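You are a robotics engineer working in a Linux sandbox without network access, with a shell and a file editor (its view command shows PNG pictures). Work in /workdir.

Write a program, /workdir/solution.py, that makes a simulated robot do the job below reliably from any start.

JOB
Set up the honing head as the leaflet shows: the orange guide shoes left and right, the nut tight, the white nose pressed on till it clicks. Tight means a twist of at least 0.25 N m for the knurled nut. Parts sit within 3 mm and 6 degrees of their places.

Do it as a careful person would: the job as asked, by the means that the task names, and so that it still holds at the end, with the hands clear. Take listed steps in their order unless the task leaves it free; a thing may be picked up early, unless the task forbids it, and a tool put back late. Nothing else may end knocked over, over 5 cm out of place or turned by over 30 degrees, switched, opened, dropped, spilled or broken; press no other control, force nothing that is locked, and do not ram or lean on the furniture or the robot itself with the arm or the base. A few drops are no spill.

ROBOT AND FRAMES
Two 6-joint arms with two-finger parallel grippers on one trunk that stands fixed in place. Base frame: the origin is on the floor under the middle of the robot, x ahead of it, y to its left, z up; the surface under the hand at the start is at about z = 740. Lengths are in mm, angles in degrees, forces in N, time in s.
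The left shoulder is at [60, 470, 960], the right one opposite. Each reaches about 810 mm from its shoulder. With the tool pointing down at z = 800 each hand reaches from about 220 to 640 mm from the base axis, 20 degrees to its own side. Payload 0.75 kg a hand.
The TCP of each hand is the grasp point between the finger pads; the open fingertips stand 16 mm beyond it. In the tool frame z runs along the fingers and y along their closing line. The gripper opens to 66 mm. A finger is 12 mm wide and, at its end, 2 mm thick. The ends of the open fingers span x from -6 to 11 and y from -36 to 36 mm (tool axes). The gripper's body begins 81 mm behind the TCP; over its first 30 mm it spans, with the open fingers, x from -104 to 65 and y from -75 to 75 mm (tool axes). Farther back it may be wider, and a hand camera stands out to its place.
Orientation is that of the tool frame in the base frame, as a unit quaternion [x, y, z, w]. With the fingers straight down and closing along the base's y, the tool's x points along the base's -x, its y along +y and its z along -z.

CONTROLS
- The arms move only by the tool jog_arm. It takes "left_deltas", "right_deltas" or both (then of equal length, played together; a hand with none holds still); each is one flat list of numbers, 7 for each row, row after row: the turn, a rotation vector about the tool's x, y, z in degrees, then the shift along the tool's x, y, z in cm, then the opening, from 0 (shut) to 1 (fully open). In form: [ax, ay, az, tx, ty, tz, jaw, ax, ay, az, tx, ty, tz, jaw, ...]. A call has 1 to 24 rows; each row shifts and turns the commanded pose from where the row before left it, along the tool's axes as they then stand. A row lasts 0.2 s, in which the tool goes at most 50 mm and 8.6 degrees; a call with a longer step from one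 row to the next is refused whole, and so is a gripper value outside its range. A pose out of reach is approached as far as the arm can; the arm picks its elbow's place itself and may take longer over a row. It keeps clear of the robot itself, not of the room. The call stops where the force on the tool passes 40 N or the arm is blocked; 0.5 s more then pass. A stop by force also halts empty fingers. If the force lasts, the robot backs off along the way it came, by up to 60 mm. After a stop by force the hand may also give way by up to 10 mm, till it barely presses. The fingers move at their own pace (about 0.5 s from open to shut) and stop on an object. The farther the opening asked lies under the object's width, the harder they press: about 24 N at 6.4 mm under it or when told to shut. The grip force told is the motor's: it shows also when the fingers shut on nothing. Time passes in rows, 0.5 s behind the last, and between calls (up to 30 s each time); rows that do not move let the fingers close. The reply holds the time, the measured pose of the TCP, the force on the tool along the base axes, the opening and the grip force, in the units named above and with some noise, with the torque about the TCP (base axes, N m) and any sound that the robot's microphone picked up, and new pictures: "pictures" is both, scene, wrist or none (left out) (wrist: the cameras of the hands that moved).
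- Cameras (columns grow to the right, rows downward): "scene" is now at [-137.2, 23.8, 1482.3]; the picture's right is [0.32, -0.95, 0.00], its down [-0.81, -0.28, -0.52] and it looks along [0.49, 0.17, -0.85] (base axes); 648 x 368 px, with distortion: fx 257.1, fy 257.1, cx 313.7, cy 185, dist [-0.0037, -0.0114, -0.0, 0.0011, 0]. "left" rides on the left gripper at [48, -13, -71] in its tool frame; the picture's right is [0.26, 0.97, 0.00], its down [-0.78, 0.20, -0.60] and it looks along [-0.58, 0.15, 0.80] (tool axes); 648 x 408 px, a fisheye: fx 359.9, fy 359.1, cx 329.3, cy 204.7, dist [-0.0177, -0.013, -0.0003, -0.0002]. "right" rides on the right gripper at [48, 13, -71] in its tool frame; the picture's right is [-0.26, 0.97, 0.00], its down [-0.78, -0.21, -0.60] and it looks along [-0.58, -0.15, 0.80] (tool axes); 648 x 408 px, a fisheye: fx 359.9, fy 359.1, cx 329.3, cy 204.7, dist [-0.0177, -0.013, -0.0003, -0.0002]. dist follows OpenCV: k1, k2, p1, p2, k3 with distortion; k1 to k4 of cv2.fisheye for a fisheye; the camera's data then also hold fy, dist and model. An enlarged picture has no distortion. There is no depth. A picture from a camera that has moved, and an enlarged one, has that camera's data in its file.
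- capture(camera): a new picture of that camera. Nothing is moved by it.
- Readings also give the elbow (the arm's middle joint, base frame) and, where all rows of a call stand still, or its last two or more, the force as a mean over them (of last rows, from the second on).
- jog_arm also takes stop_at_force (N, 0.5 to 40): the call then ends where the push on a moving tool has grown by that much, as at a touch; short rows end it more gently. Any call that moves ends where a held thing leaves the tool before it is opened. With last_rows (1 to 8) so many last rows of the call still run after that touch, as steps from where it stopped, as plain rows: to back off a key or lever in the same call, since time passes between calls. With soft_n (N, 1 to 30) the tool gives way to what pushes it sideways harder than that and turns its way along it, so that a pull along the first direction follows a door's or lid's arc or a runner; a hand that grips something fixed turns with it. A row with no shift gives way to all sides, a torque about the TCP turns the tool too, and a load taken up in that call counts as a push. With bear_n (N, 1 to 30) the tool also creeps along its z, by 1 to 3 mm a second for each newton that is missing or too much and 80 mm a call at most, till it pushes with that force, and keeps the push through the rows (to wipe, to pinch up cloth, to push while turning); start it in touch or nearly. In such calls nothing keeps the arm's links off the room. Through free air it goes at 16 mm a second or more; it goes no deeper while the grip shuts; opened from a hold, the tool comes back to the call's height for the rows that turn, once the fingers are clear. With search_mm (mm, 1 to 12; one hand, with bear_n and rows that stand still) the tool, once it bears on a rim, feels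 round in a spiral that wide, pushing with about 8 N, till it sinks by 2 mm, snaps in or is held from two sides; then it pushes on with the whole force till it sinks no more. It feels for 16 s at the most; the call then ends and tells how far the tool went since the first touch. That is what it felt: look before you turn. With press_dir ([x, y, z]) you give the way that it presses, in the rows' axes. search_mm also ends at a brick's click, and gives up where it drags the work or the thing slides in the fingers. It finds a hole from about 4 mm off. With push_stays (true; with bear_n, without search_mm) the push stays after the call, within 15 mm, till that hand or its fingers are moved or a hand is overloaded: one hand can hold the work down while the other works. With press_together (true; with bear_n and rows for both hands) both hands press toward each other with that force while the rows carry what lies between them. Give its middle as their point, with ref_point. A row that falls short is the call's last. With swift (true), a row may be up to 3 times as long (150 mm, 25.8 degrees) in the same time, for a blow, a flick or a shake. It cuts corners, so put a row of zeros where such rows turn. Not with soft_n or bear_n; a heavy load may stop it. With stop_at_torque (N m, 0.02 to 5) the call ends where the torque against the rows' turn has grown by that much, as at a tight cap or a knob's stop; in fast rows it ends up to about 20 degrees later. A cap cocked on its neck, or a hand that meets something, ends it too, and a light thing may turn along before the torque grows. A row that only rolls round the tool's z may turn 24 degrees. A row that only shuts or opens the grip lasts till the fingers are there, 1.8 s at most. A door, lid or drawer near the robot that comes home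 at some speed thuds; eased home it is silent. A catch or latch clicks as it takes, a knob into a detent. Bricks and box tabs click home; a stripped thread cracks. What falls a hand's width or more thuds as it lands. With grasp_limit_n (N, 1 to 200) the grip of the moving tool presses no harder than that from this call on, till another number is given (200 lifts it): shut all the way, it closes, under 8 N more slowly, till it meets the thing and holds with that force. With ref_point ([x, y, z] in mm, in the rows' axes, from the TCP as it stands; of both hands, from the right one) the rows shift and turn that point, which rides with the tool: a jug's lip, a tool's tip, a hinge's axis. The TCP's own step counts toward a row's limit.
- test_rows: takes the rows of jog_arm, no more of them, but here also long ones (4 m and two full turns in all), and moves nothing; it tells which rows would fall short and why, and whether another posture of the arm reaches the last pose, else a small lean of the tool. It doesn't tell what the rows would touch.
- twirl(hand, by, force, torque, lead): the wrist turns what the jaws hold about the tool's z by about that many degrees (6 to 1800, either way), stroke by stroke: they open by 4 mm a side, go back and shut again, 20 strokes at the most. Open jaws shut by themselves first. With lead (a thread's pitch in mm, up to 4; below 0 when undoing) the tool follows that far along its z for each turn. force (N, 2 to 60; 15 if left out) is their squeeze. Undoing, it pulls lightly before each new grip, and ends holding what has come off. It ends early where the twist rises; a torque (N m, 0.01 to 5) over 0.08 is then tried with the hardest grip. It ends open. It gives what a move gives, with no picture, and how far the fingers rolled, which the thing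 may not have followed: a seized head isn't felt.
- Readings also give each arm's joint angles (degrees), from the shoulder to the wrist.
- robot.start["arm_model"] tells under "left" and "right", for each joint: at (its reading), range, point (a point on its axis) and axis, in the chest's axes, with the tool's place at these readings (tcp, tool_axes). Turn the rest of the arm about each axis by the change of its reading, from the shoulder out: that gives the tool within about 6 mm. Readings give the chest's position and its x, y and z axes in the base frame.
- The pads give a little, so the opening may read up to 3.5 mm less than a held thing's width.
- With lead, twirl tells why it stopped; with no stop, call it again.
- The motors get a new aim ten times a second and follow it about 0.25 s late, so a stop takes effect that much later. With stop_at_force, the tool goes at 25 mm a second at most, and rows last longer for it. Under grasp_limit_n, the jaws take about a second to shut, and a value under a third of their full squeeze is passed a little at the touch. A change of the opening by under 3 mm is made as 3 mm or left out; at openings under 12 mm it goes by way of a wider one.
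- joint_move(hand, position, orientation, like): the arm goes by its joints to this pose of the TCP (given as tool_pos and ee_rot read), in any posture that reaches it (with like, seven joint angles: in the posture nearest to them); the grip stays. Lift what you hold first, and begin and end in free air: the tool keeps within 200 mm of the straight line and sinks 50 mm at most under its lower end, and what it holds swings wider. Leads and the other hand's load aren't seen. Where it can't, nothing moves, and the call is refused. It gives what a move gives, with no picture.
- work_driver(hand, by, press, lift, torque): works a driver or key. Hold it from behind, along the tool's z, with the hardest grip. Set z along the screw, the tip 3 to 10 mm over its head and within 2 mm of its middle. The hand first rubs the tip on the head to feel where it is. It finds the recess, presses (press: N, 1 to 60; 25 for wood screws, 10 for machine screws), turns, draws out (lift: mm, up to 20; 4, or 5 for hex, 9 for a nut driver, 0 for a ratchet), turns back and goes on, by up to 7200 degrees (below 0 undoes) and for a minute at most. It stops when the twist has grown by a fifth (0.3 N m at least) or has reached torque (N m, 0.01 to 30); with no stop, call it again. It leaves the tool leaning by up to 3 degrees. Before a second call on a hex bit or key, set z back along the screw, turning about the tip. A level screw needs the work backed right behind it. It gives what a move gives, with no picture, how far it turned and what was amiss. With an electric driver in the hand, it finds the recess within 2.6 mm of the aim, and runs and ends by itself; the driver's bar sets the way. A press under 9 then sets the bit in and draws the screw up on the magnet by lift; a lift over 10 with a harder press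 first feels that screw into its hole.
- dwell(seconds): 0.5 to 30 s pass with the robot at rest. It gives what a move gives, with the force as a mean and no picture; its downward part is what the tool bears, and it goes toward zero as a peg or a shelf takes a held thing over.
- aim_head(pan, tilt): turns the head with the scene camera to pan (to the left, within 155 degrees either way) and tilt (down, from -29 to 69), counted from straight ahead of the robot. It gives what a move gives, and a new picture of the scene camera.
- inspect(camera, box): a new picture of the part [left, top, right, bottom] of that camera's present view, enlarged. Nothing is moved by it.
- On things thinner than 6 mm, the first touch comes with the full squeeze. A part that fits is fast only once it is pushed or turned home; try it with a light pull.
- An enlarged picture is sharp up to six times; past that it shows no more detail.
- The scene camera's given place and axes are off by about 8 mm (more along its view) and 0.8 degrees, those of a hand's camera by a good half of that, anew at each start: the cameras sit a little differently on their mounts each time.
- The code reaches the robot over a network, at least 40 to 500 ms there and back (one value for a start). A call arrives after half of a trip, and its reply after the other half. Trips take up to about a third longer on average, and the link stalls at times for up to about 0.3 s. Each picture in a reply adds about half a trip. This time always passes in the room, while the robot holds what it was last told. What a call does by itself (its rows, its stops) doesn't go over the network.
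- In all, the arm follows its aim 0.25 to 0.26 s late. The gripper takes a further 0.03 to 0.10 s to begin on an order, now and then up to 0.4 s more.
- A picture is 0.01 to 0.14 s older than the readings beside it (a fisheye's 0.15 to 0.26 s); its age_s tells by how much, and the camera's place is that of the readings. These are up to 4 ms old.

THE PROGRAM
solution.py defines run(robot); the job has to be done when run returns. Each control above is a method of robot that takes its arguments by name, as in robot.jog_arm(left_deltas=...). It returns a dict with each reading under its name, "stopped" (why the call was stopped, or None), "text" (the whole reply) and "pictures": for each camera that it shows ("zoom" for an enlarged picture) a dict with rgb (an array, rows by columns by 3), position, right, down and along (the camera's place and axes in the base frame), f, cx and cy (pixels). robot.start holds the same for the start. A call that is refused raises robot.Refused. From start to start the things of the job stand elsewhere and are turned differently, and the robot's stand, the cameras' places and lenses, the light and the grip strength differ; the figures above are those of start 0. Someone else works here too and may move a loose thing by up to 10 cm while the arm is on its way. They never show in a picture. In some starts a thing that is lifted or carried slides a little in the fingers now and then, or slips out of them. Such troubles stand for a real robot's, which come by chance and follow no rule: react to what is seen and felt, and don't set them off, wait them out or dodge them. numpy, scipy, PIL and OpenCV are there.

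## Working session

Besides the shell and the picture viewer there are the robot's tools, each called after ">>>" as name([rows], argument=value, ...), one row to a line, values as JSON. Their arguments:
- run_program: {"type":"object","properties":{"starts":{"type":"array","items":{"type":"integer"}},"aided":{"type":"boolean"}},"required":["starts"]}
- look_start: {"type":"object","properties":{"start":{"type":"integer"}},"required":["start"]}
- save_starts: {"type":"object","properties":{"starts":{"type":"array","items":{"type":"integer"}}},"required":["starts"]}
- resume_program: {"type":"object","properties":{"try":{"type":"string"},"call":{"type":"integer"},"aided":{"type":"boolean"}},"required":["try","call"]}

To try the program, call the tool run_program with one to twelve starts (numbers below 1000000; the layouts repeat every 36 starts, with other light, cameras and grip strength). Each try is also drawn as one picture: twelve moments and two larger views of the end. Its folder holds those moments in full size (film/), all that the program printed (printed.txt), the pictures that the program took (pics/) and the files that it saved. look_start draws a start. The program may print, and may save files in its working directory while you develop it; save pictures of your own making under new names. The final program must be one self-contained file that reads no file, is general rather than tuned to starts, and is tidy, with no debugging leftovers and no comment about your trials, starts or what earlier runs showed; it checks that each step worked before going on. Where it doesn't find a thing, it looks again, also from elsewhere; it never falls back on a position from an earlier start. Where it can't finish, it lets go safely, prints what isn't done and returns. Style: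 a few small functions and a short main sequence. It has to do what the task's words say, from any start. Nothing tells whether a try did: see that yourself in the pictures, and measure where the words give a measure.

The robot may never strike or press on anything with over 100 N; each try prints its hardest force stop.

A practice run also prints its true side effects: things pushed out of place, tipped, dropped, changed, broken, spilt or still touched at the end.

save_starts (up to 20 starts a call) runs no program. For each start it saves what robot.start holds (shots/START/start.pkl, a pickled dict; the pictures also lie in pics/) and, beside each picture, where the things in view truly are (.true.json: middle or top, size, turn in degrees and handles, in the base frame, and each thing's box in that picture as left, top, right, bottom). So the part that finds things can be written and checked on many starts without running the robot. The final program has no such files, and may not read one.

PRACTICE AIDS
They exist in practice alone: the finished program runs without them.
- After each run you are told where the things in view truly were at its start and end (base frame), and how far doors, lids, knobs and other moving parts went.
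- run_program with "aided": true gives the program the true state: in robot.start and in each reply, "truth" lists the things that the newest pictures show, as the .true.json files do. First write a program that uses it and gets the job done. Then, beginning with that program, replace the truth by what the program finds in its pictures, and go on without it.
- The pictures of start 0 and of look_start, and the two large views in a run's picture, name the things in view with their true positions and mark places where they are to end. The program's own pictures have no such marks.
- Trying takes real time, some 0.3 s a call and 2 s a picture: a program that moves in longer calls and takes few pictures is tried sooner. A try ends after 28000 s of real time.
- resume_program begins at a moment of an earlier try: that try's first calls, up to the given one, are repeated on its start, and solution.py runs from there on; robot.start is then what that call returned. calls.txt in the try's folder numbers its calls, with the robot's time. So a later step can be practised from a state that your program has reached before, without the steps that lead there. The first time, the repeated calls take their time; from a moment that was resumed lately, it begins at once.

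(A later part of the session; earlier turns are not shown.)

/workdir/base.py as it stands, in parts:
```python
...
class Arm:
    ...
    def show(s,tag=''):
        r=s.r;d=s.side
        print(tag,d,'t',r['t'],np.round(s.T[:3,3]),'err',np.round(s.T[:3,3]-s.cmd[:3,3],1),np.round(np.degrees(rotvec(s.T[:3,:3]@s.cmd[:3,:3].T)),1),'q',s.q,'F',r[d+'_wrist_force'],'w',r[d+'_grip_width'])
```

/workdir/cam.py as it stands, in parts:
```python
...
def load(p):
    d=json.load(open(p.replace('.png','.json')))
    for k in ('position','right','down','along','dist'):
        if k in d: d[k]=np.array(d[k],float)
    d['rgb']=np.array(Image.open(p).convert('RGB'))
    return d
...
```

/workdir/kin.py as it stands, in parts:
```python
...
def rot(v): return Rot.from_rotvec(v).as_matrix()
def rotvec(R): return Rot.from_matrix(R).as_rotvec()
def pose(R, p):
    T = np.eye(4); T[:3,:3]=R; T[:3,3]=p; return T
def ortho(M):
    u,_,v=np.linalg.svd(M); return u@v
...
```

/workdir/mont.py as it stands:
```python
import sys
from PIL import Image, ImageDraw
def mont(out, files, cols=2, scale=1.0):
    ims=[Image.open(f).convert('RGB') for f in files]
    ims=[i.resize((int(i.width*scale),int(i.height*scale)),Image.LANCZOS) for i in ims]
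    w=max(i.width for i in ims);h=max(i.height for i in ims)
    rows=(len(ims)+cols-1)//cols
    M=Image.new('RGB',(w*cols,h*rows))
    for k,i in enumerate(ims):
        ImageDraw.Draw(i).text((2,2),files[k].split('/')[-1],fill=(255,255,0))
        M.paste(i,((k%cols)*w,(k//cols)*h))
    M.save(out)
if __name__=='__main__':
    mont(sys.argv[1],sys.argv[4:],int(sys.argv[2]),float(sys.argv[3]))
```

View /workdir/v/a.png

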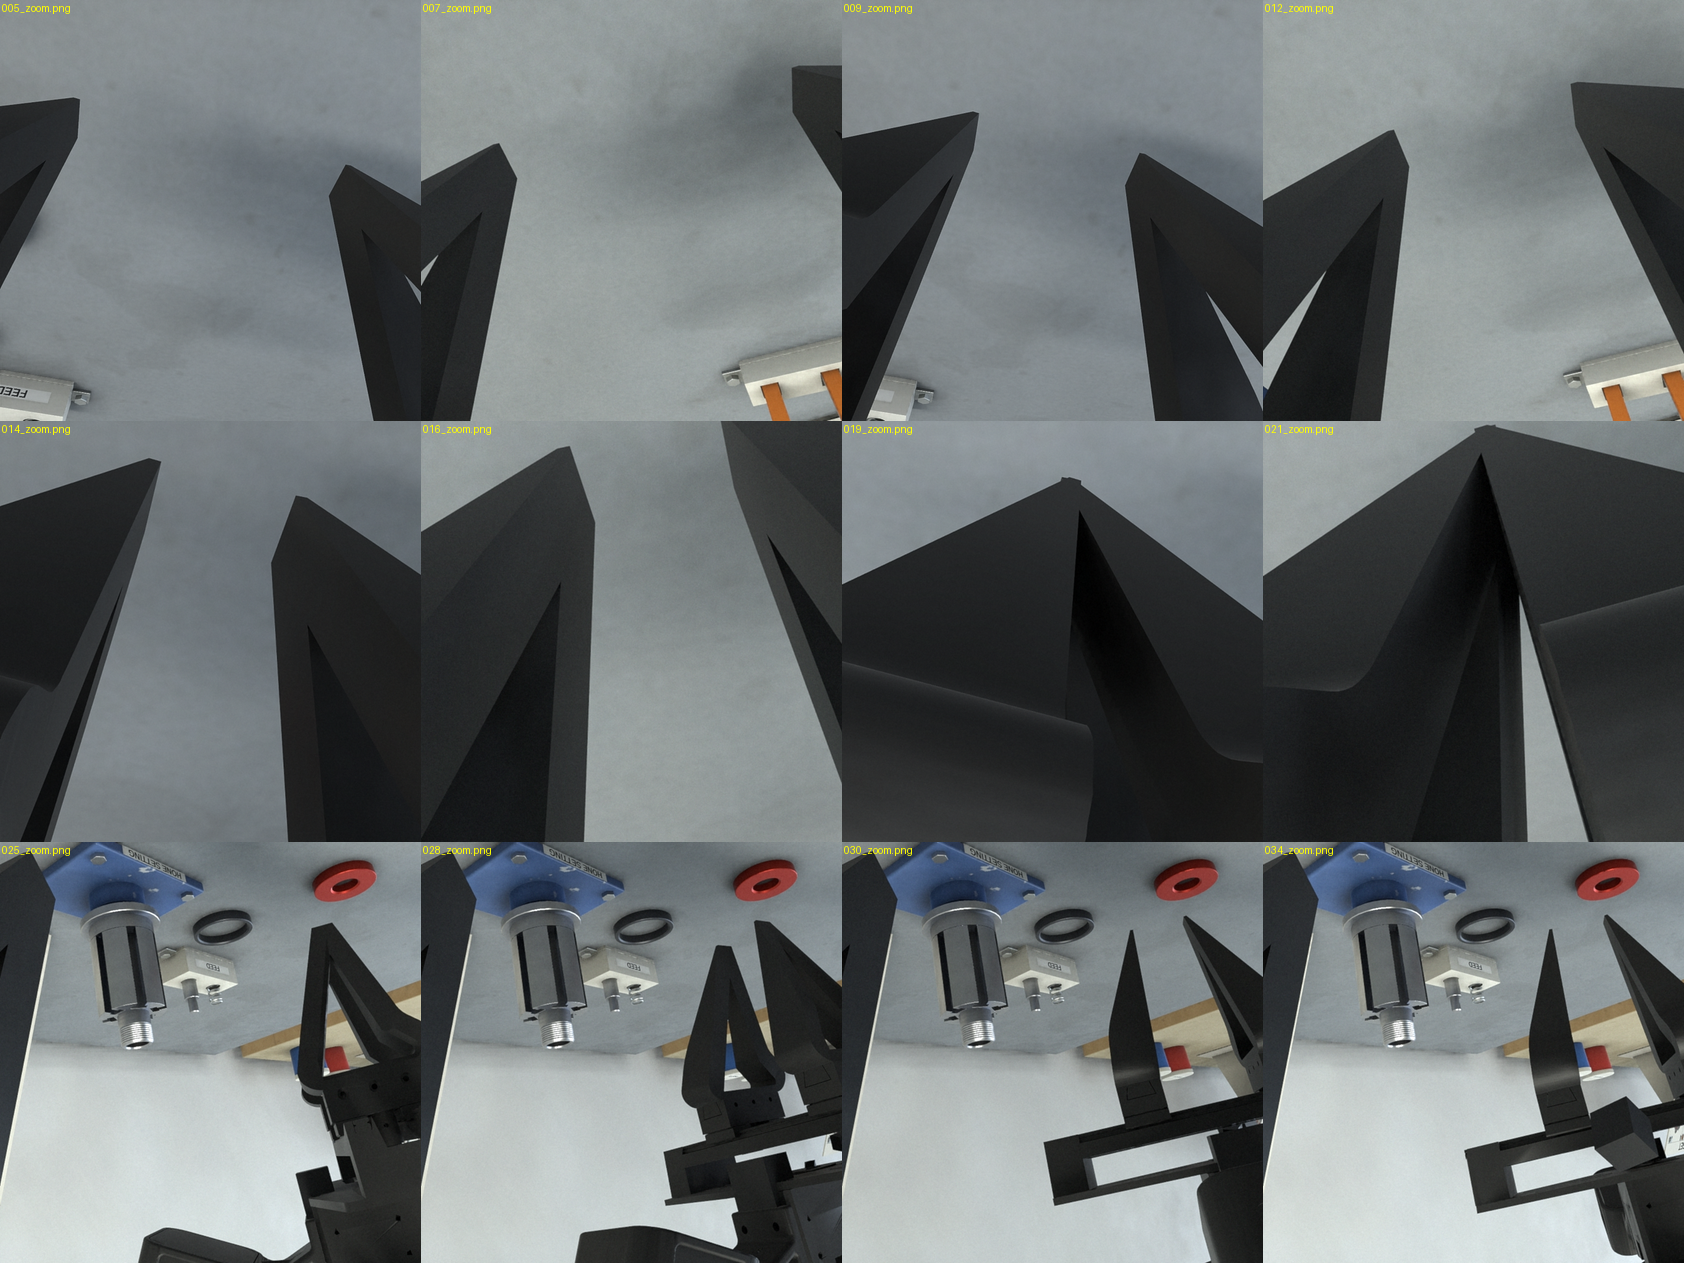

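```bash
cd /workdir; cat > vis.py <<'E'
import cv2
from scipy.spatial import ConvexHull


def inv(T):
    return pose(T[:3, :3].T, -T[:3, :3].T @ T[:3, 3])


def apply(T, points):
    return np.asarray(points, float) @ T[:3, :3].T + T[:3, 3]


def shift(x=0.0, y=0.0, z=0.0):
    return pose(np.eye(3), [x, y, z])


def spin(degrees):
    return pose(rot([0, 0, np.radians(degrees)]), [0, 0, 0])


def twist(x, about):
    """The motion that shifts by x[:3] and turns by x[3:] about a point."""
    R = rot(x[3:])
    return pose(R, about + x[:3] - R @ about)


def polar(r, degrees):
    a = np.radians(degrees)
    return np.c_[r * np.cos(a), r * np.sin(a)]


class Shape:
    """A thing's sharp edges, round outlines and convex solids, in its own frame."""

    def __init__(self, spacing=1.0):
        self.spacing = spacing
        self.points, self.tangents = np.zeros((0, 3)), np.zeros((0, 3))
        self.limbs, self.solids = [], []

    def line(self, *corners):
        corners = np.array(corners, float)
        for a, b in zip(corners, corners[1:]):
            length = np.linalg.norm(b - a)
            n = max(1, int(length / self.spacing + 0.37))
            self.points = np.r_[self.points, a + np.outer((np.arange(n) + 0.5) / n, b - a)]
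            self.tangents = np.r_[self.tangents, np.tile((b - a) / length, (n, 1))]

    def arc(self, r, z, start=0, end=360):
        n = max(2, int(np.radians(end - start) * r / self.spacing + 0.37))
        a = start + (np.arange(n) + 0.5) / n * (end - start)
        self.points = np.r_[self.points, np.c_[polar(r, a), np.full(n, z)]]
        self.tangents = np.r_[self.tangents, np.c_[polar(1, a + 90), np.zeros(n)]]

    def solid(self, corners):
        faces = ConvexHull(corners).equations
        self.solids.append(faces[np.unique(faces.round(3), axis=0, return_index=True)[1]])

    def block(self, lower, upper, edges=True):
        """A convex solid between two outlines with matching corners."""
        self.solid(np.r_[lower, upper])
        if edges:
            self.line(*lower, lower[0])
            self.line(*upper, upper[0])
            for a, b in zip(lower, upper):
                self.line(a, b)

    def box(self, x0, x1, y0, y1, z0, z1, edges=True):
        self.block(*[[(x0, y0, z), (x1, y0, z), (x1, y1, z), (x0, y1, z)] for z in (z0, z1)], edges)

    def round(self, r0, z0, r1, z1, hole=0, rims=(0, 1)):
        """A cylinder or cone about z, with or without a bore."""
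        self.limbs.append((r0, z0, r1, z1))
        for k in rims:
            self.arc(*((r0, z0), (r1, z1))[k])
        sectors = np.arange(0, 360, 30)[:, None] + [0, 15, 30] if hole else [np.arange(0, 360, 15)]
        rims = [(r0, z0), (r1, z1)] + ([(hole + 0.3, z0), (hole + 0.3, z1)] if hole else [])
        for a in sectors:
            self.solid(np.vstack([np.c_[polar(r, a), np.full(len(a), z)] for r, z in rims]))

    def edges(self, eye):
        """Points and directions of all edges, with the outlines as seen from eye."""
        points, tangents = [self.points], [self.tangents]
        for r0, z0, r1, z1 in self.limbs:
            r = r0 + (r1 - r0) * (eye[2] - z0) / (z1 - z0)
            c = r / max(np.hypot(*eye[:2]), 1e-6)
            n = max(1, int((z1 - z0) / self.spacing + 0.37))
            for side in (-1, 1) if abs(c) < 1 else ():
                u = polar(1, np.degrees(np.arctan2(eye[1], eye[0]) + side * np.arccos(c)))[0]
                a, b = np.r_[r0 * u, z0], np.r_[r1 * u, z1]
                points.append(a + np.outer((np.arange(n) + 0.5) / n, b - a))
                tangents.append(np.tile((b - a) / np.linalg.norm(b - a), (n, 1)))
        return np.vstack(points), np.vstack(tangents)

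    def hides(self, eye, points, margin):
        """Which points lie behind this shape, grown by margin."""
        hidden = np.zeros(len(points), bool)
        for faces in self.solids:
            at_eye = faces[:, :3] @ eye + faces[:, 3] - margin
            rate = (points - eye) @ faces[:, :3].T
            t = -at_eye / np.where(np.abs(rate) < 1e-9, 1e-9, rate)
            enter = np.where(rate < -1e-9, t, 0).max(1)
            hidden |= enter < np.minimum(np.where(rate < -1e-9, 1, t).min(1), 1)
        return hidden


class Picture:
    """An enlarged picture; T is its camera's pose and cover what may hide things in it."""

    def __init__(self, data):
        self.rgb = np.asarray(data["rgb"])
        self.T = pose(ortho(np.c_[data["right"], data["down"], data["along"]]), data["position"])
        self.f, self.centre = data["f"], np.array([data["cx"], data["cy"]])
        self.tone = cv2.GaussianBlur(16 * np.sqrt(self.rgb.astype(np.float32) + 4), (0, 0), 0.9)
        self.cover = []

    def project(self, points):
        v = apply(inv(self.T), points)
        return self.centre + self.f * v[:, :2] / np.maximum(v[:, 2:], 1), v

    def ray(self, pixel):
        return self.T[:3, :3] @ np.r_[(pixel - self.centre) / self.f, 1]

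    def inside(self, pixels, border=3):
        return ((pixels > border) & (pixels < np.array(self.rgb.shape[1::-1]) - 1 - border)).all(1)

    def normals(self, points, tangents):
        along = self.project(points + 0.1 * tangents)[0] - self.project(points)[0]
        length = np.linalg.norm(along, axis=1, keepdims=True)
        return along[:, ::-1] * [1, -1] / np.maximum(length, 1e-9)

    def visible(self, shape, T, others=()):
        """The shape's edge points, in its own frame, that this picture can show."""
        eye = self.T[:3, 3]
        points, tangents = shape.edges(apply(inv(T), eye))
        world = apply(T, points)
        keep = self.inside(self.project(world)[0]) & ~shape.hides(apply(inv(T), eye), points, -0.12)
        for other, at in [*self.cover, *others]:
            keep[keep] = ~other.hides(apply(inv(at), eye), apply(inv(at), world[keep]), 0.3)
        return points[keep], tangents[keep]

    def steps(self, pixels, normals, reach, count=5):
        """Offsets and strengths of the clearest steps of colour across each edge point."""
        offsets = np.arange(-reach - 1, reach + 2)
        profile = 0
        for side in (-2, 0, 2):
            at = (pixels + side * normals[:, ::-1] * [1, -1])[:, None] + offsets[:, None] * normals[:, None]
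            profile = profile + cv2.remap(self.tone, at.astype(np.float32), None, cv2.INTER_LINEAR,
                                          borderMode=cv2.BORDER_REPLICATE)
        slope = np.linalg.norm(profile[:, 2:] - profile[:, :-2], axis=2) / 6
        a, b, c = slope[:, :-2], slope[:, 1:-1], slope[:, 2:]
        peak = np.where((b > a) & (b >= c), b, 0)
        where = offsets[2:-2] + np.clip(0.5 * (a - c) / np.minimum(a - 2 * b + c, -1e-6), -0.5, 0.5)
        best = np.argsort(-peak, axis=1)[:, :count]
        peak = np.take_along_axis(peak, best, 1) ** 2
        return np.take_along_axis(where, best, 1), peak / (peak + 9)


def belief(sigma_mm, sigma_degrees, axes=np.eye(3)):
    """Information matrix of a pose that is known this well along and about the given axes."""
    sigma = np.r_[np.broadcast_to(sigma_mm, 3), np.radians(np.broadcast_to(sigma_degrees, 3))]
    B = np.kron(np.eye(2), axes)
    return B @ np.diag(sigma ** -2.0) @ B.T


def refine(pictures, shape, T, guess, about, information, others=(), widths=(8, 4, 2, 1)):
    """Pull the shape's edges onto those in the pictures; gives its pose and how well it fits."""
    local = apply(inv(guess), about)
    score = 0.0
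    for width in widths:
        seen = []
        for picture in pictures:
            points, tangents = picture.visible(shape, T, others)
            if len(points) > 5:
                pixels = picture.project(apply(T, points))[0]
                normals = picture.normals(apply(T, points), tangents @ T[:3, :3].T)
                where, strength = picture.steps(pixels, normals, int(2.5 * width) + 4)
                seen.append((picture, points, normals, (pixels * normals).sum(1)[:, None] + where, strength))
        if not seen:
            return T, 0.0
        for _ in range(6):
            centre = apply(T, local)
            H = information.copy()
            g = information @ np.r_[about - centre, rotvec(guess[:3, :3] @ T[:3, :3].T)]
            matches = []
            for picture, points, normals, where, strength in seen:
                world = apply(T, points)
                pixels, v = picture.project(world)
                miss = where - (pixels * normals).sum(1)[:, None]
                like = strength * np.exp(-0.5 * (miss / width) ** 2)
                share = like / (like.sum(1, keepdims=True) + 0.15)
                slope = np.c_[normals, -(normals * v[:, :2]).sum(1) / v[:, 2]] * picture.f / v[:, 2:]
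                slope = slope @ picture.T[:3, :3].T
                J = np.c_[slope, np.cross(world - centre, slope)]
                weight = min(1, 100 / len(points)) / width ** 2
                H += weight * (J.T * share.sum(1)) @ J
                g += weight * J.T @ (share * miss).sum(1)
                matches.append((strength * np.exp(-0.5 * (miss / 1.5) ** 2)).max(1))
            T = twist(np.linalg.solve(H, g), centre) @ T
        score = np.concatenate(matches).mean()
    return T, score


def candidates(picture, shape, T, radius, others=(), count=3):
    """Poses within radius (mm) across the line of sight at which the shape's edges match best."""
    points, tangents = picture.visible(shape, T, others)
    if len(points) < 10:
        return []
    world = apply(T, points)
    pixels, v = picture.project(world)
    normals = picture.normals(world, tangents @ T[:3, :3].T)
    depth = v[:, 2].mean()
    step = max(1.0, radius * picture.f / depth / 40)
    small = cv2.resize(picture.tone, None, fx=1 / step, fy=1 / step, interpolation=cv2.INTER_AREA)
    gx, gy = (cv2.Sobel(small, cv2.CV_32F, *d) / 8 for d in ((1, 0), (0, 1)))
    xx, xy, yy = (gx * gx).sum(2), (gx * gy).sum(2), (gy * gy).sum(2)
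    n = int(radius * picture.f / depth / step)
    field = cv2.GaussianBlur(np.dstack([xx - yy, 2 * xy]) / (xx + yy + 16)[..., None], (0, 0), 0.8)
    field = np.pad(field, ((n + 1, n + 1), (n + 1, n + 1), (0, 0)))
    votes = np.zeros((2 * n + 1, 2 * n + 1), np.float32)
    for (u, w), (a, b) in zip(((pixels + 0.5) / step).astype(int) + 1, normals):
        votes += field[w:w + 2 * n + 1, u:u + 2 * n + 1] @ np.float32([a * a - b * b, 2 * a * b])
    rows, columns = np.nonzero(votes == cv2.dilate(votes, np.ones((5, 5))))
    best = np.argsort(-votes[rows, columns])[:count]
    moves = np.c_[columns[best] - n, rows[best] - n] * step * depth / picture.f
    return [shift(*picture.T[:3, :2] @ move) @ T for move in moves]


def locate(pictures, shape, guess, about, information, radius, others=()):
    """The best fit of a shape that lies within radius of the guess, and its score."""
    starts = [guess] + [T for p in pictures for T in candidates(p, shape, guess, radius, others)]
    fits = [refine(pictures, shape, T, guess, about, information, others) for T in starts]
    T = max(fits, key=lambda fit: fit[1])[0]
    return refine(pictures, shape, T, guess, about, information, others, (2, 1, 1))
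E
cat > dev.py <<'E'
import json,glob,pickle,sys
from PIL import Image
for f in ('kin.py','vis.py','shapes.py'): exec(open('/workdir/'+f).read())
np.set_printoptions(precision=2,suppress=True,linewidth=200)
def loadpic(p):
    d=json.load(open(p.replace('.png','.json')));d['rgb']=np.array(Image.open(p).convert('RGB'));return Picture(d)
def draw(pic,items,up=1,others=()):
    im=cv2.resize(pic.rgb,None,fx=up,fy=up,interpolation=cv2.INTER_CUBIC)
    for (shape,T),c in zip(items,[(255,0,255),(0,255,255),(255,255,0),(0,255,0)]*5):
        P,_=pic.visible(shape,T,[o for o in list(items)+list(others) if o[1] is not T])
        if len(P):
            for u in (pic.project(apply(T,P))[0]+0.5)*up-0.5: cv2.circle(im,tuple(np.round(u*16).astype(int)),12,c,-1,cv2.LINE_AA,4)
    return im
def sheet(out,ims,cols=3,scale=1):
    ims=[cv2.resize(i,None,fx=scale,fy=scale,interpolation=cv2.INTER_AREA) for i in ims]
    h=max(i.shape[0] for i in ims);w=max(i.shape[1] for i in ims);M=np.zeros((h*((len(ims)+cols-1)//cols),w*cols,3),np.uint8)
    for k,i in enumerate(ims): M[k//cols*h:k//cols*h+i.shape[0],k%cols*w:k%cols*w+i.shape[1]]=i
    Image.fromarray(M).save(out)
def fitdims(build,dims,free,views,widths=(6,4,3,2,1.5,1,1),info=None,prior=1.0):
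    """views: list of [picture,T]; joint fit of poses and dims"""
    dims=dict(dims);info=belief(30,10) if info is None else info
    for width in widths:
      for it in range(2):
        S=build(**dims);Sd=[build(**{**dims,k:dims[k]+0.004}) for k in free]
        n=len(free)+6*len(views);H=np.zeros((n,n));g=np.zeros(n);H[:len(free),:len(free)]=np.eye(len(free))/prior**2;sc=[]
        for i,(pic,T) in enumerate(views):
            eye=apply(inv(T),pic.T[:3,3]);P,t=S.edges(eye);W=apply(T,P)
            keep=pic.inside(pic.project(W)[0])&~S.hides(eye,P,-0.12)
            for o,at in pic.cover: keep&=~o.hides(apply(inv(at),pic.T[:3,3]),apply(inv(at),W),0.3)
            D=[(s.edges(eye)[0][keep]-P[keep])/0.004@T[:3,:3].T if len(s.edges(eye)[0])==len(P) else 0*P[keep] for s in Sd]
            W=W[keep];px,v=pic.project(W);N=pic.normals(W,t[keep]@T[:3,:3].T);miss,st=pic.steps(px,N,int(2.5*width)+4)
            like=st*np.exp(-.5*(miss/width)**2);sh=like/(like.sum(1,keepdims=True)+.15)
            sl=(np.c_[N,-(N*v[:,:2]).sum(1)/v[:,2]]*pic.f/v[:,2:])@pic.T[:3,:3].T
            J=np.c_[np.array([(d*sl).sum(1) for d in D]).reshape(len(free),len(W)).T,sl,np.cross(W-T[:3,3],sl)]
            ix=np.r_[np.arange(len(free)),len(free)+6*i+np.arange(6)]
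            H[np.ix_(ix,ix)]+=(J.T*sh.sum(1))@J/width**2;g[ix]+=J.T@(sh*miss).sum(1)/width**2
            H[np.ix_(ix[-6:],ix[-6:])]+=info
            sc.append((st*np.exp(-.5*(miss/1.5)**2)).max(1).mean())
        x=np.linalg.solve(H,g)*1.3
        for k,d in zip(free,x): dims[k]+=d
        for i,v in enumerate(views): v[1]=twist(x[len(free)+6*i:][:6],v[1][:3,3])@v[1]
    print({k:round(float(v),2) for k,v in dims.items()},np.array(sc))
    return dims
E
cat > shapes.py <<'E'
E
cat > m1.py <<'E'
exec(open('dev.py').read())
def body(px=45,py=60,pz=8,bx=34,by=49,bz=12,br=5.8,pr=19,fr=30,f0=30,f1=35,R=24,top=105,sw=3.5,hw=5.5,h0=14,h1=17.5,nr=12,nt=132,bore=8.5,s0=45):
    s=Shape(1.5)
    s.box(-px,px,-py,py,0,pz)
    for x in(-bx,bx):
        for y in(-by,by):
            hx=polar(br,np.arange(0,360,60))+[x,y];s.block(np.c_[hx,[pz]*6],np.c_[hx,[bz]*6])
    s.round(pr,pz,pr,f0,rims=(0,));s.round(fr,f0,fr,f1);s.round(R,f1,R,top,rims=(0,));s.round(nr,top,nr,nt-1,rims=(1,));s.arc(bore,nt-.8)
    e=np.sqrt(R*R-sw*sw);a=np.degrees(np.arcsin(sw/R))
    for k in range(30,390,60):
        s.arc(R,top,k+a,k+60-a)
        s.line(*apply(spin(k),[(e,-sw,s0),(e,-sw,top),(h1,-sw,top),(h1,-hw,top),(h0,-hw,top),(h0,hw,top),(h1,hw,top),(h1,sw,top),(e,sw,top),(e,sw,s0)]))
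    return s
if __name__=='__main__':
    pics=[loadpic(f'runs/006_start3/pics/{n:03d}_zoom.png') for n in (2,8,11,15)]
    S=body();G=shift(550,50,740);ims=[]
    for p in pics:
        T,sc=locate([p],S,G,np.array([550,50,820.]),belief(15,4),25);print(sc,T[:3,3],np.degrees(rotvec(T[:3,:3])))
        ims.append(draw(p,[(S,T)]))
    sheet('v/a.png',ims,2)
E
time python3 m1.py
```

```text
0.6127942437027898 [545.86  55.96 745.9 ] [ 0.53  0.96 -1.43]
0.5699598304051475 [544.32  51.74 739.96] [ 1.14  0.92 -2.38]
0.538733917955946 [549.76  56.85 744.93] [ 1.34  1.98 -0.78]
0.606622338143121 [547.96  54.48 739.16] [ 2.33  2.92 -1.07]
real	0m2.176s
user	0m2.175s
sys	0m0.116s
```

View /workdir/v/a.png

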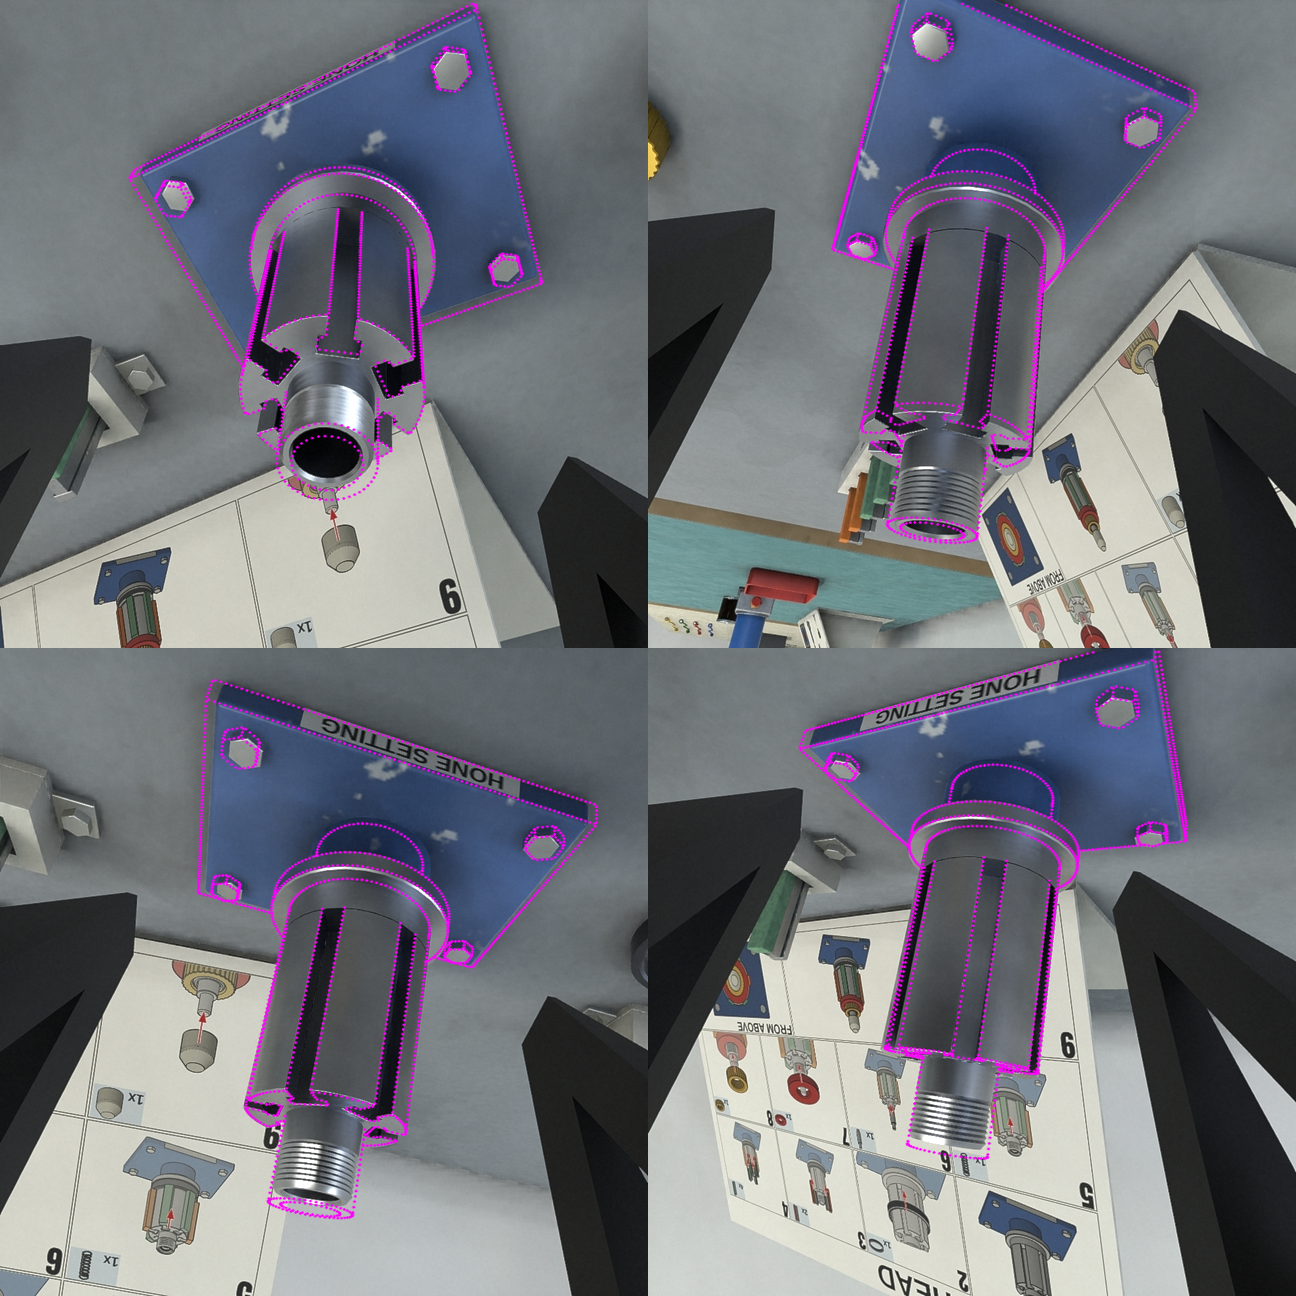

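```bash
cd /workdir; cat > m2.py <<'E'
exec(open('m1.py').read().split("if __name__")[0])
import inspect
D={k:v.default for k,v in inspect.signature(body).parameters.items()};D.update(nt=128,R=24.5,top=105,bz=12.5,br=5.5,by=49.5,bx=34.5)
ns=(2,8,11,15,3,5,9,12,16)
pics=[loadpic(f'runs/006_start3/pics/{n:03d}_zoom.png') for n in ns]
S=body(**D);G=shift(550,50,740)
V=[[p,locate([p],S,G,np.array([550,50,820.]),belief(15,4),25)[0]] for p in pics[:4]]
D=fitdims(body,D,[k for k in D if k not in('py','s0')],V,widths=(8,6,6,4,4,3,2,1.5,1,1))
S=body(**D)
for p,k in zip(pics[4:],(0,0,1,2,3)): V.append([p,locate([p],S,V[k][1],np.array([550,50,820.]),belief(5,1),10)[0]])
D=fitdims(body,D,[k for k in D if k not in('py','s0')],V,widths=(4,3,2,1.5,1,1,1))
S=body(**D)
for p,T in V: print(apply(T,[0,0,100]),np.degrees(rotvec(T[:3,:3])))
pickle.dump([(p.T,T) for p,T in V],open('bodyfit.pkl','wb'))
sheet('v/a.png',[draw(V[i][0],[(S,V[i][1])]) for i in (1,3,5,7)],2)
E
time python3 m2.py
```

```text
{'px': 44.1, 'py': 60.0, 'pz': 9.54, 'bx': 33.93, 'by': 49.0, 'bz': 14.09, 'br': 5.67, 'pr': 21.53, 'fr': 30.73, 'f0': 39.92, 'f1': 40.0, 'R': 24.5, 'top': 111.05, 'sw': 3.43, 'hw': 5.37, 'h0': 13.57, 'h1': 18.57, 'nr': 11.65, 'nt': 131.39, 'bore': 10.41, 's0': 45.0} [0.78 0.78 0.77 0.78]
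{'px': 44.13, 'py': 60.0, 'pz': 9.53, 'bx': 33.93, 'by': 49.01, 'bz': 14.09, 'br': 5.66, 'pr': 21.54, 'fr': 30.66, 'f0': 39.9, 'f1': 39.99, 'R': 24.5, 'top': 111.15, 'sw': 3.43, 'hw': 5.41, 'h0': 13.41, 'h1': 18.54, 'nr': 11.61, 'nt': 131.46, 'bore': 10.41, 's0': 45.0} [0.79 0.78 0.77 0.77 0.7  0.73 0.76 0.73 0.73]
[549.32  53.9  836.55] [ 1.26  1.34 -1.6 ]
[546.14  49.71 836.53] [ 0.38  0.99 -2.44]
[555.59  54.9  837.95] [ 1.98  0.42 -0.67]
[553.22  49.76 833.81] [ 1.65  0.61 -1.6 ]
[548.62  54.29 837.77] [ 1.48  1.81 -1.66]
[551.6   52.8  838.36] [ 1.41  1.27 -1.68]
[545.83  50.63 836.6 ] [ 0.68  1.2  -2.53]
[553.99  54.8  838.52] [ 2.03  0.67 -0.52]
[551.53  50.75 834.26] [ 1.69  0.87 -1.76]
real	0m9.019s
user	0m9.107s
sys	0m0.088s
```

View /workdir/v/a.png

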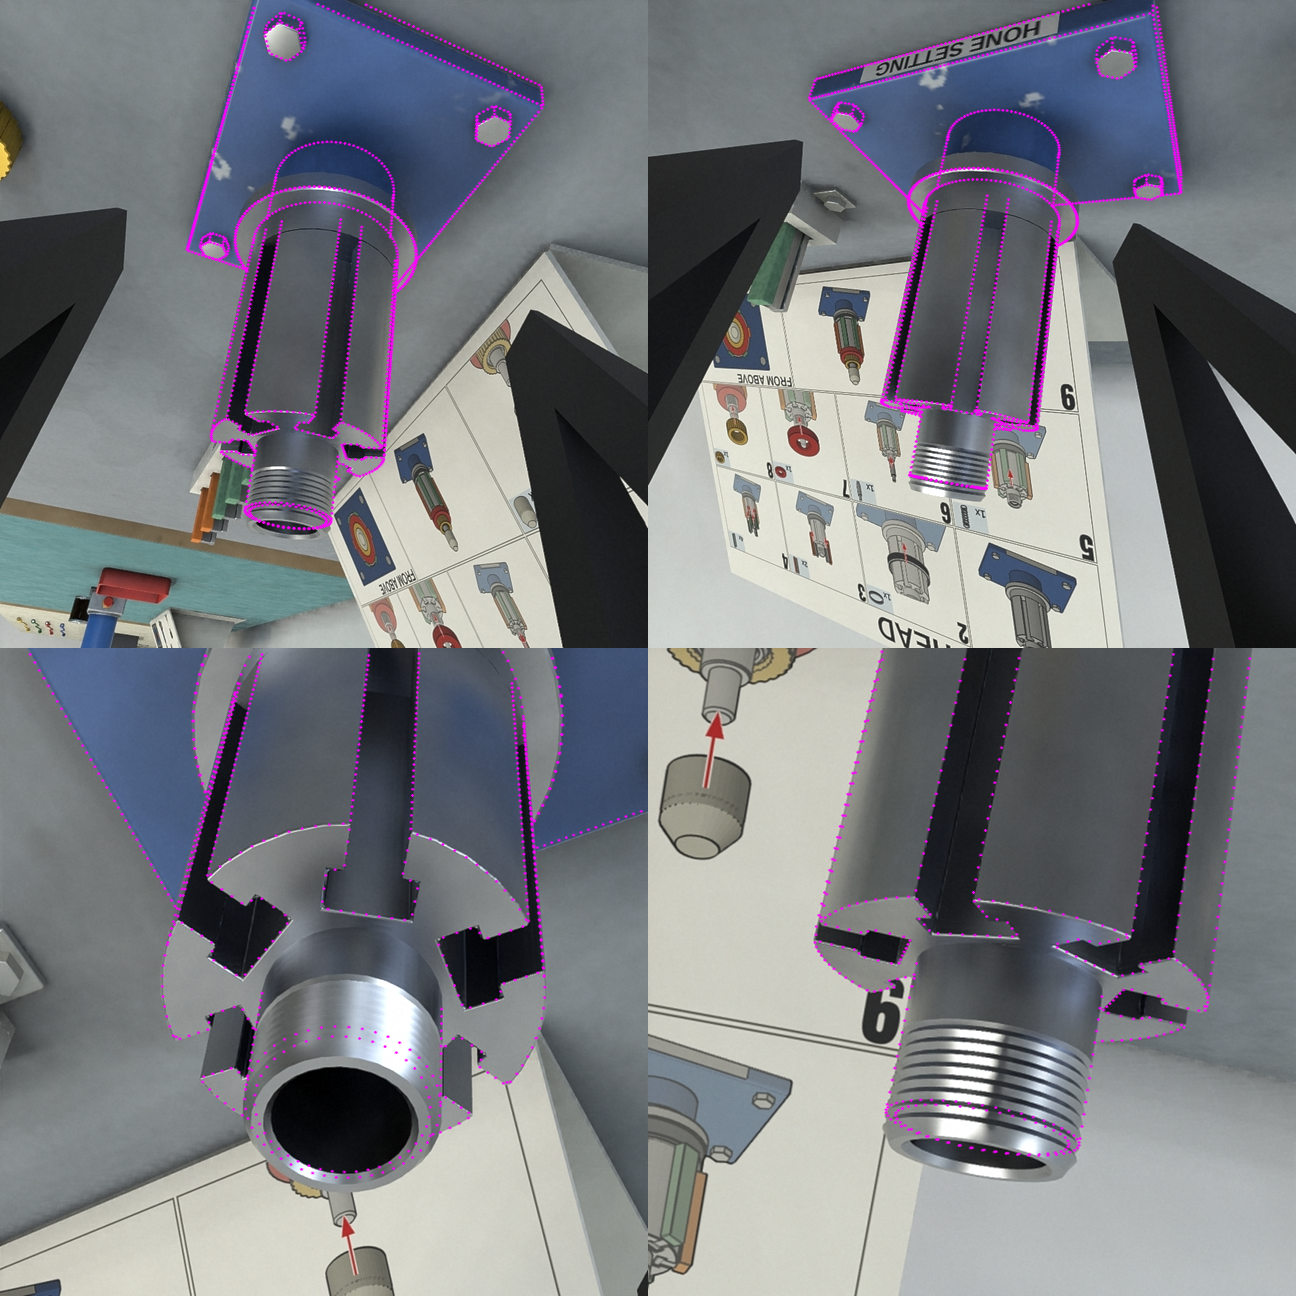

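```bash
cd /workdir; P=runs/006_start3/pics; python3 mont.py v/a.png 2 1.15 $P/036_zoom.png $P/043_zoom.png $P/046_zoom.png $P/048_zoom.png
```

```text
(no output)
```

View /workdir/v/a.png

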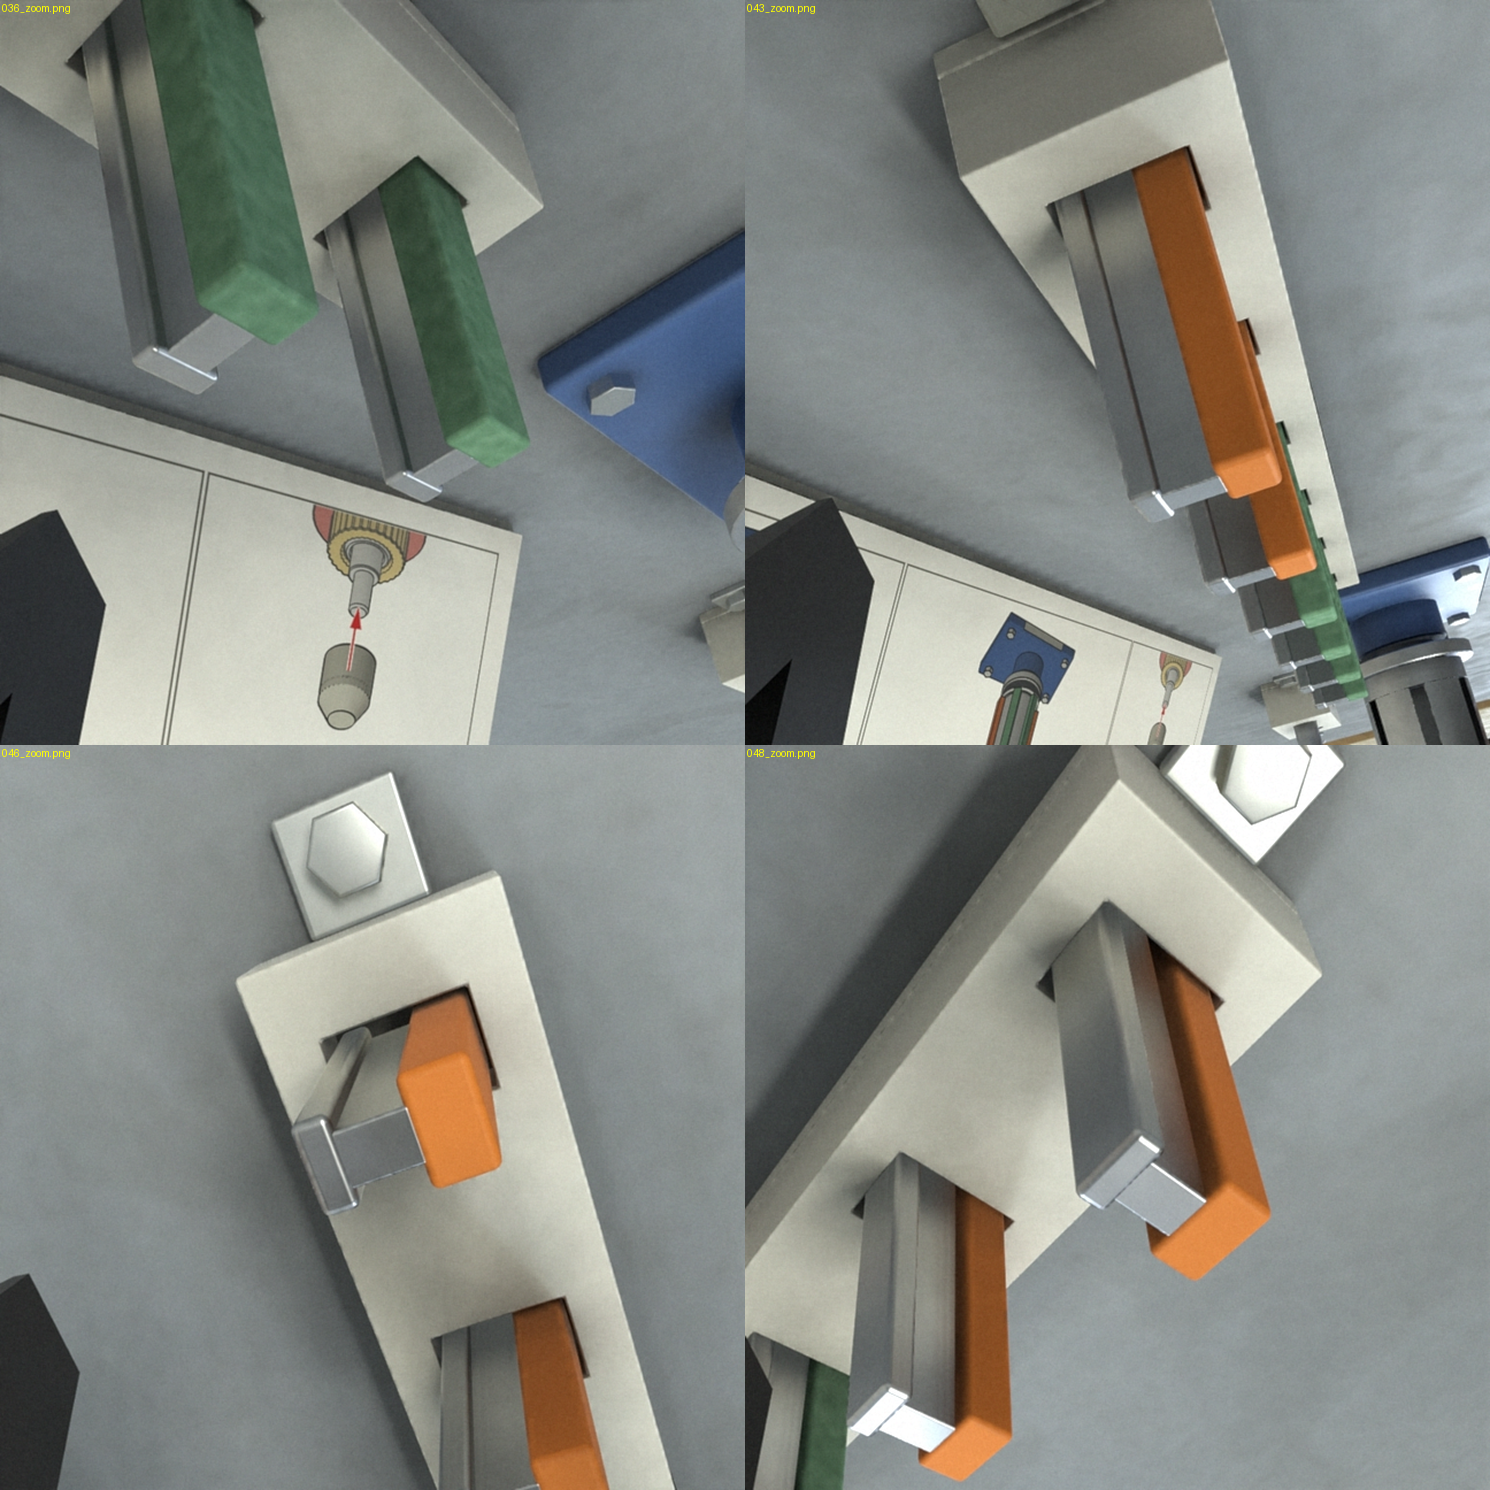

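```bash
cd /workdir; cat > m3.py <<'E'
exec(open('dev.py').read())
import inspect
def rack(a=17,b=131,h=22,qx=10.2,qy=6.8,H=64,x0=-9.5,x1=-2.5,x2=6.5,x3=9.5,w0=6,w1=3,w2=5,pitch=45):
    s=Shape(1.5);s.box(-a,a,-b,b,0,h)
    for k in range(6):
        y=(k-2.5)*pitch
        s.line((-qx,y-qy,h),(qx,y-qy,h),(qx,y+qy,h),(-qx,y+qy,h),(-qx,y-qy,h))
        s.box(x0,x1,y-w0,y+w0,4,H);s.box(x1,x2,y-w1,y+w1,4,H);s.box(x2,x3,y-w2,y+w2,4,H)
    return s
D={k:v.default for k,v in inspect.signature(rack).parameters.items()}
pics=[loadpic(f'runs/006_start3/pics/{n:03d}_zoom.png') for n in (36,38,43,46,48)]+[loadpic('runs/004_start3/pics/039_zoom.png')]
S=rack();G=shift(580,-200,740)
V=[[p,locate([p],S,G,p.T[:3,3]+130*p.T[:3,2],belief(15,4),20)[0]] for p in pics]
D=fitdims(rack,D,[k for k in D if k not in('pitch','H')],V,widths=(12,10,8,6,6,4,4,3,2,1.5,1,1))
S=rack(**D)
for p,T in V: print(apply(T,[0,0,50]),np.degrees(rotvec(T[:3,:3])))
sheet('v/a.png',[draw(p,[(S,T)]) for p,T in V],3,0.85)
E
time python3 m3.py
```

```text
{'a': 18.08, 'b': 130.29, 'h': 19.8, 'qx': 10.53, 'qy': 6.39, 'H': 64.0, 'x0': -9.69, 'x1': -2.64, 'x2': 5.5, 'x3': 5.49, 'w0': 5.79, 'w1': 3.84, 'w2': 3.85, 'pitch': 45.0} [0.76 0.78 0.37 0.52 0.48 0.73]
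[ 579.95 -202.33  789.41] [-2.07 -2.73  4.97]
[ 578.96 -201.88  792.01] [-2.11 -0.74  5.42]
[ 566.14 -193.92  773.54] [-1.52 -3.64 -0.25]
[ 558.06 -209.07  793.68] [0.63 0.73 5.66]
[ 572.45 -207.7   788.03] [-0.62 -0.46  5.44]
[ 580.9  -193.44  788.48] [-3.07 -0.26  5.42]
real	0m6.781s
user	0m6.936s
sys	0m0.052s
```

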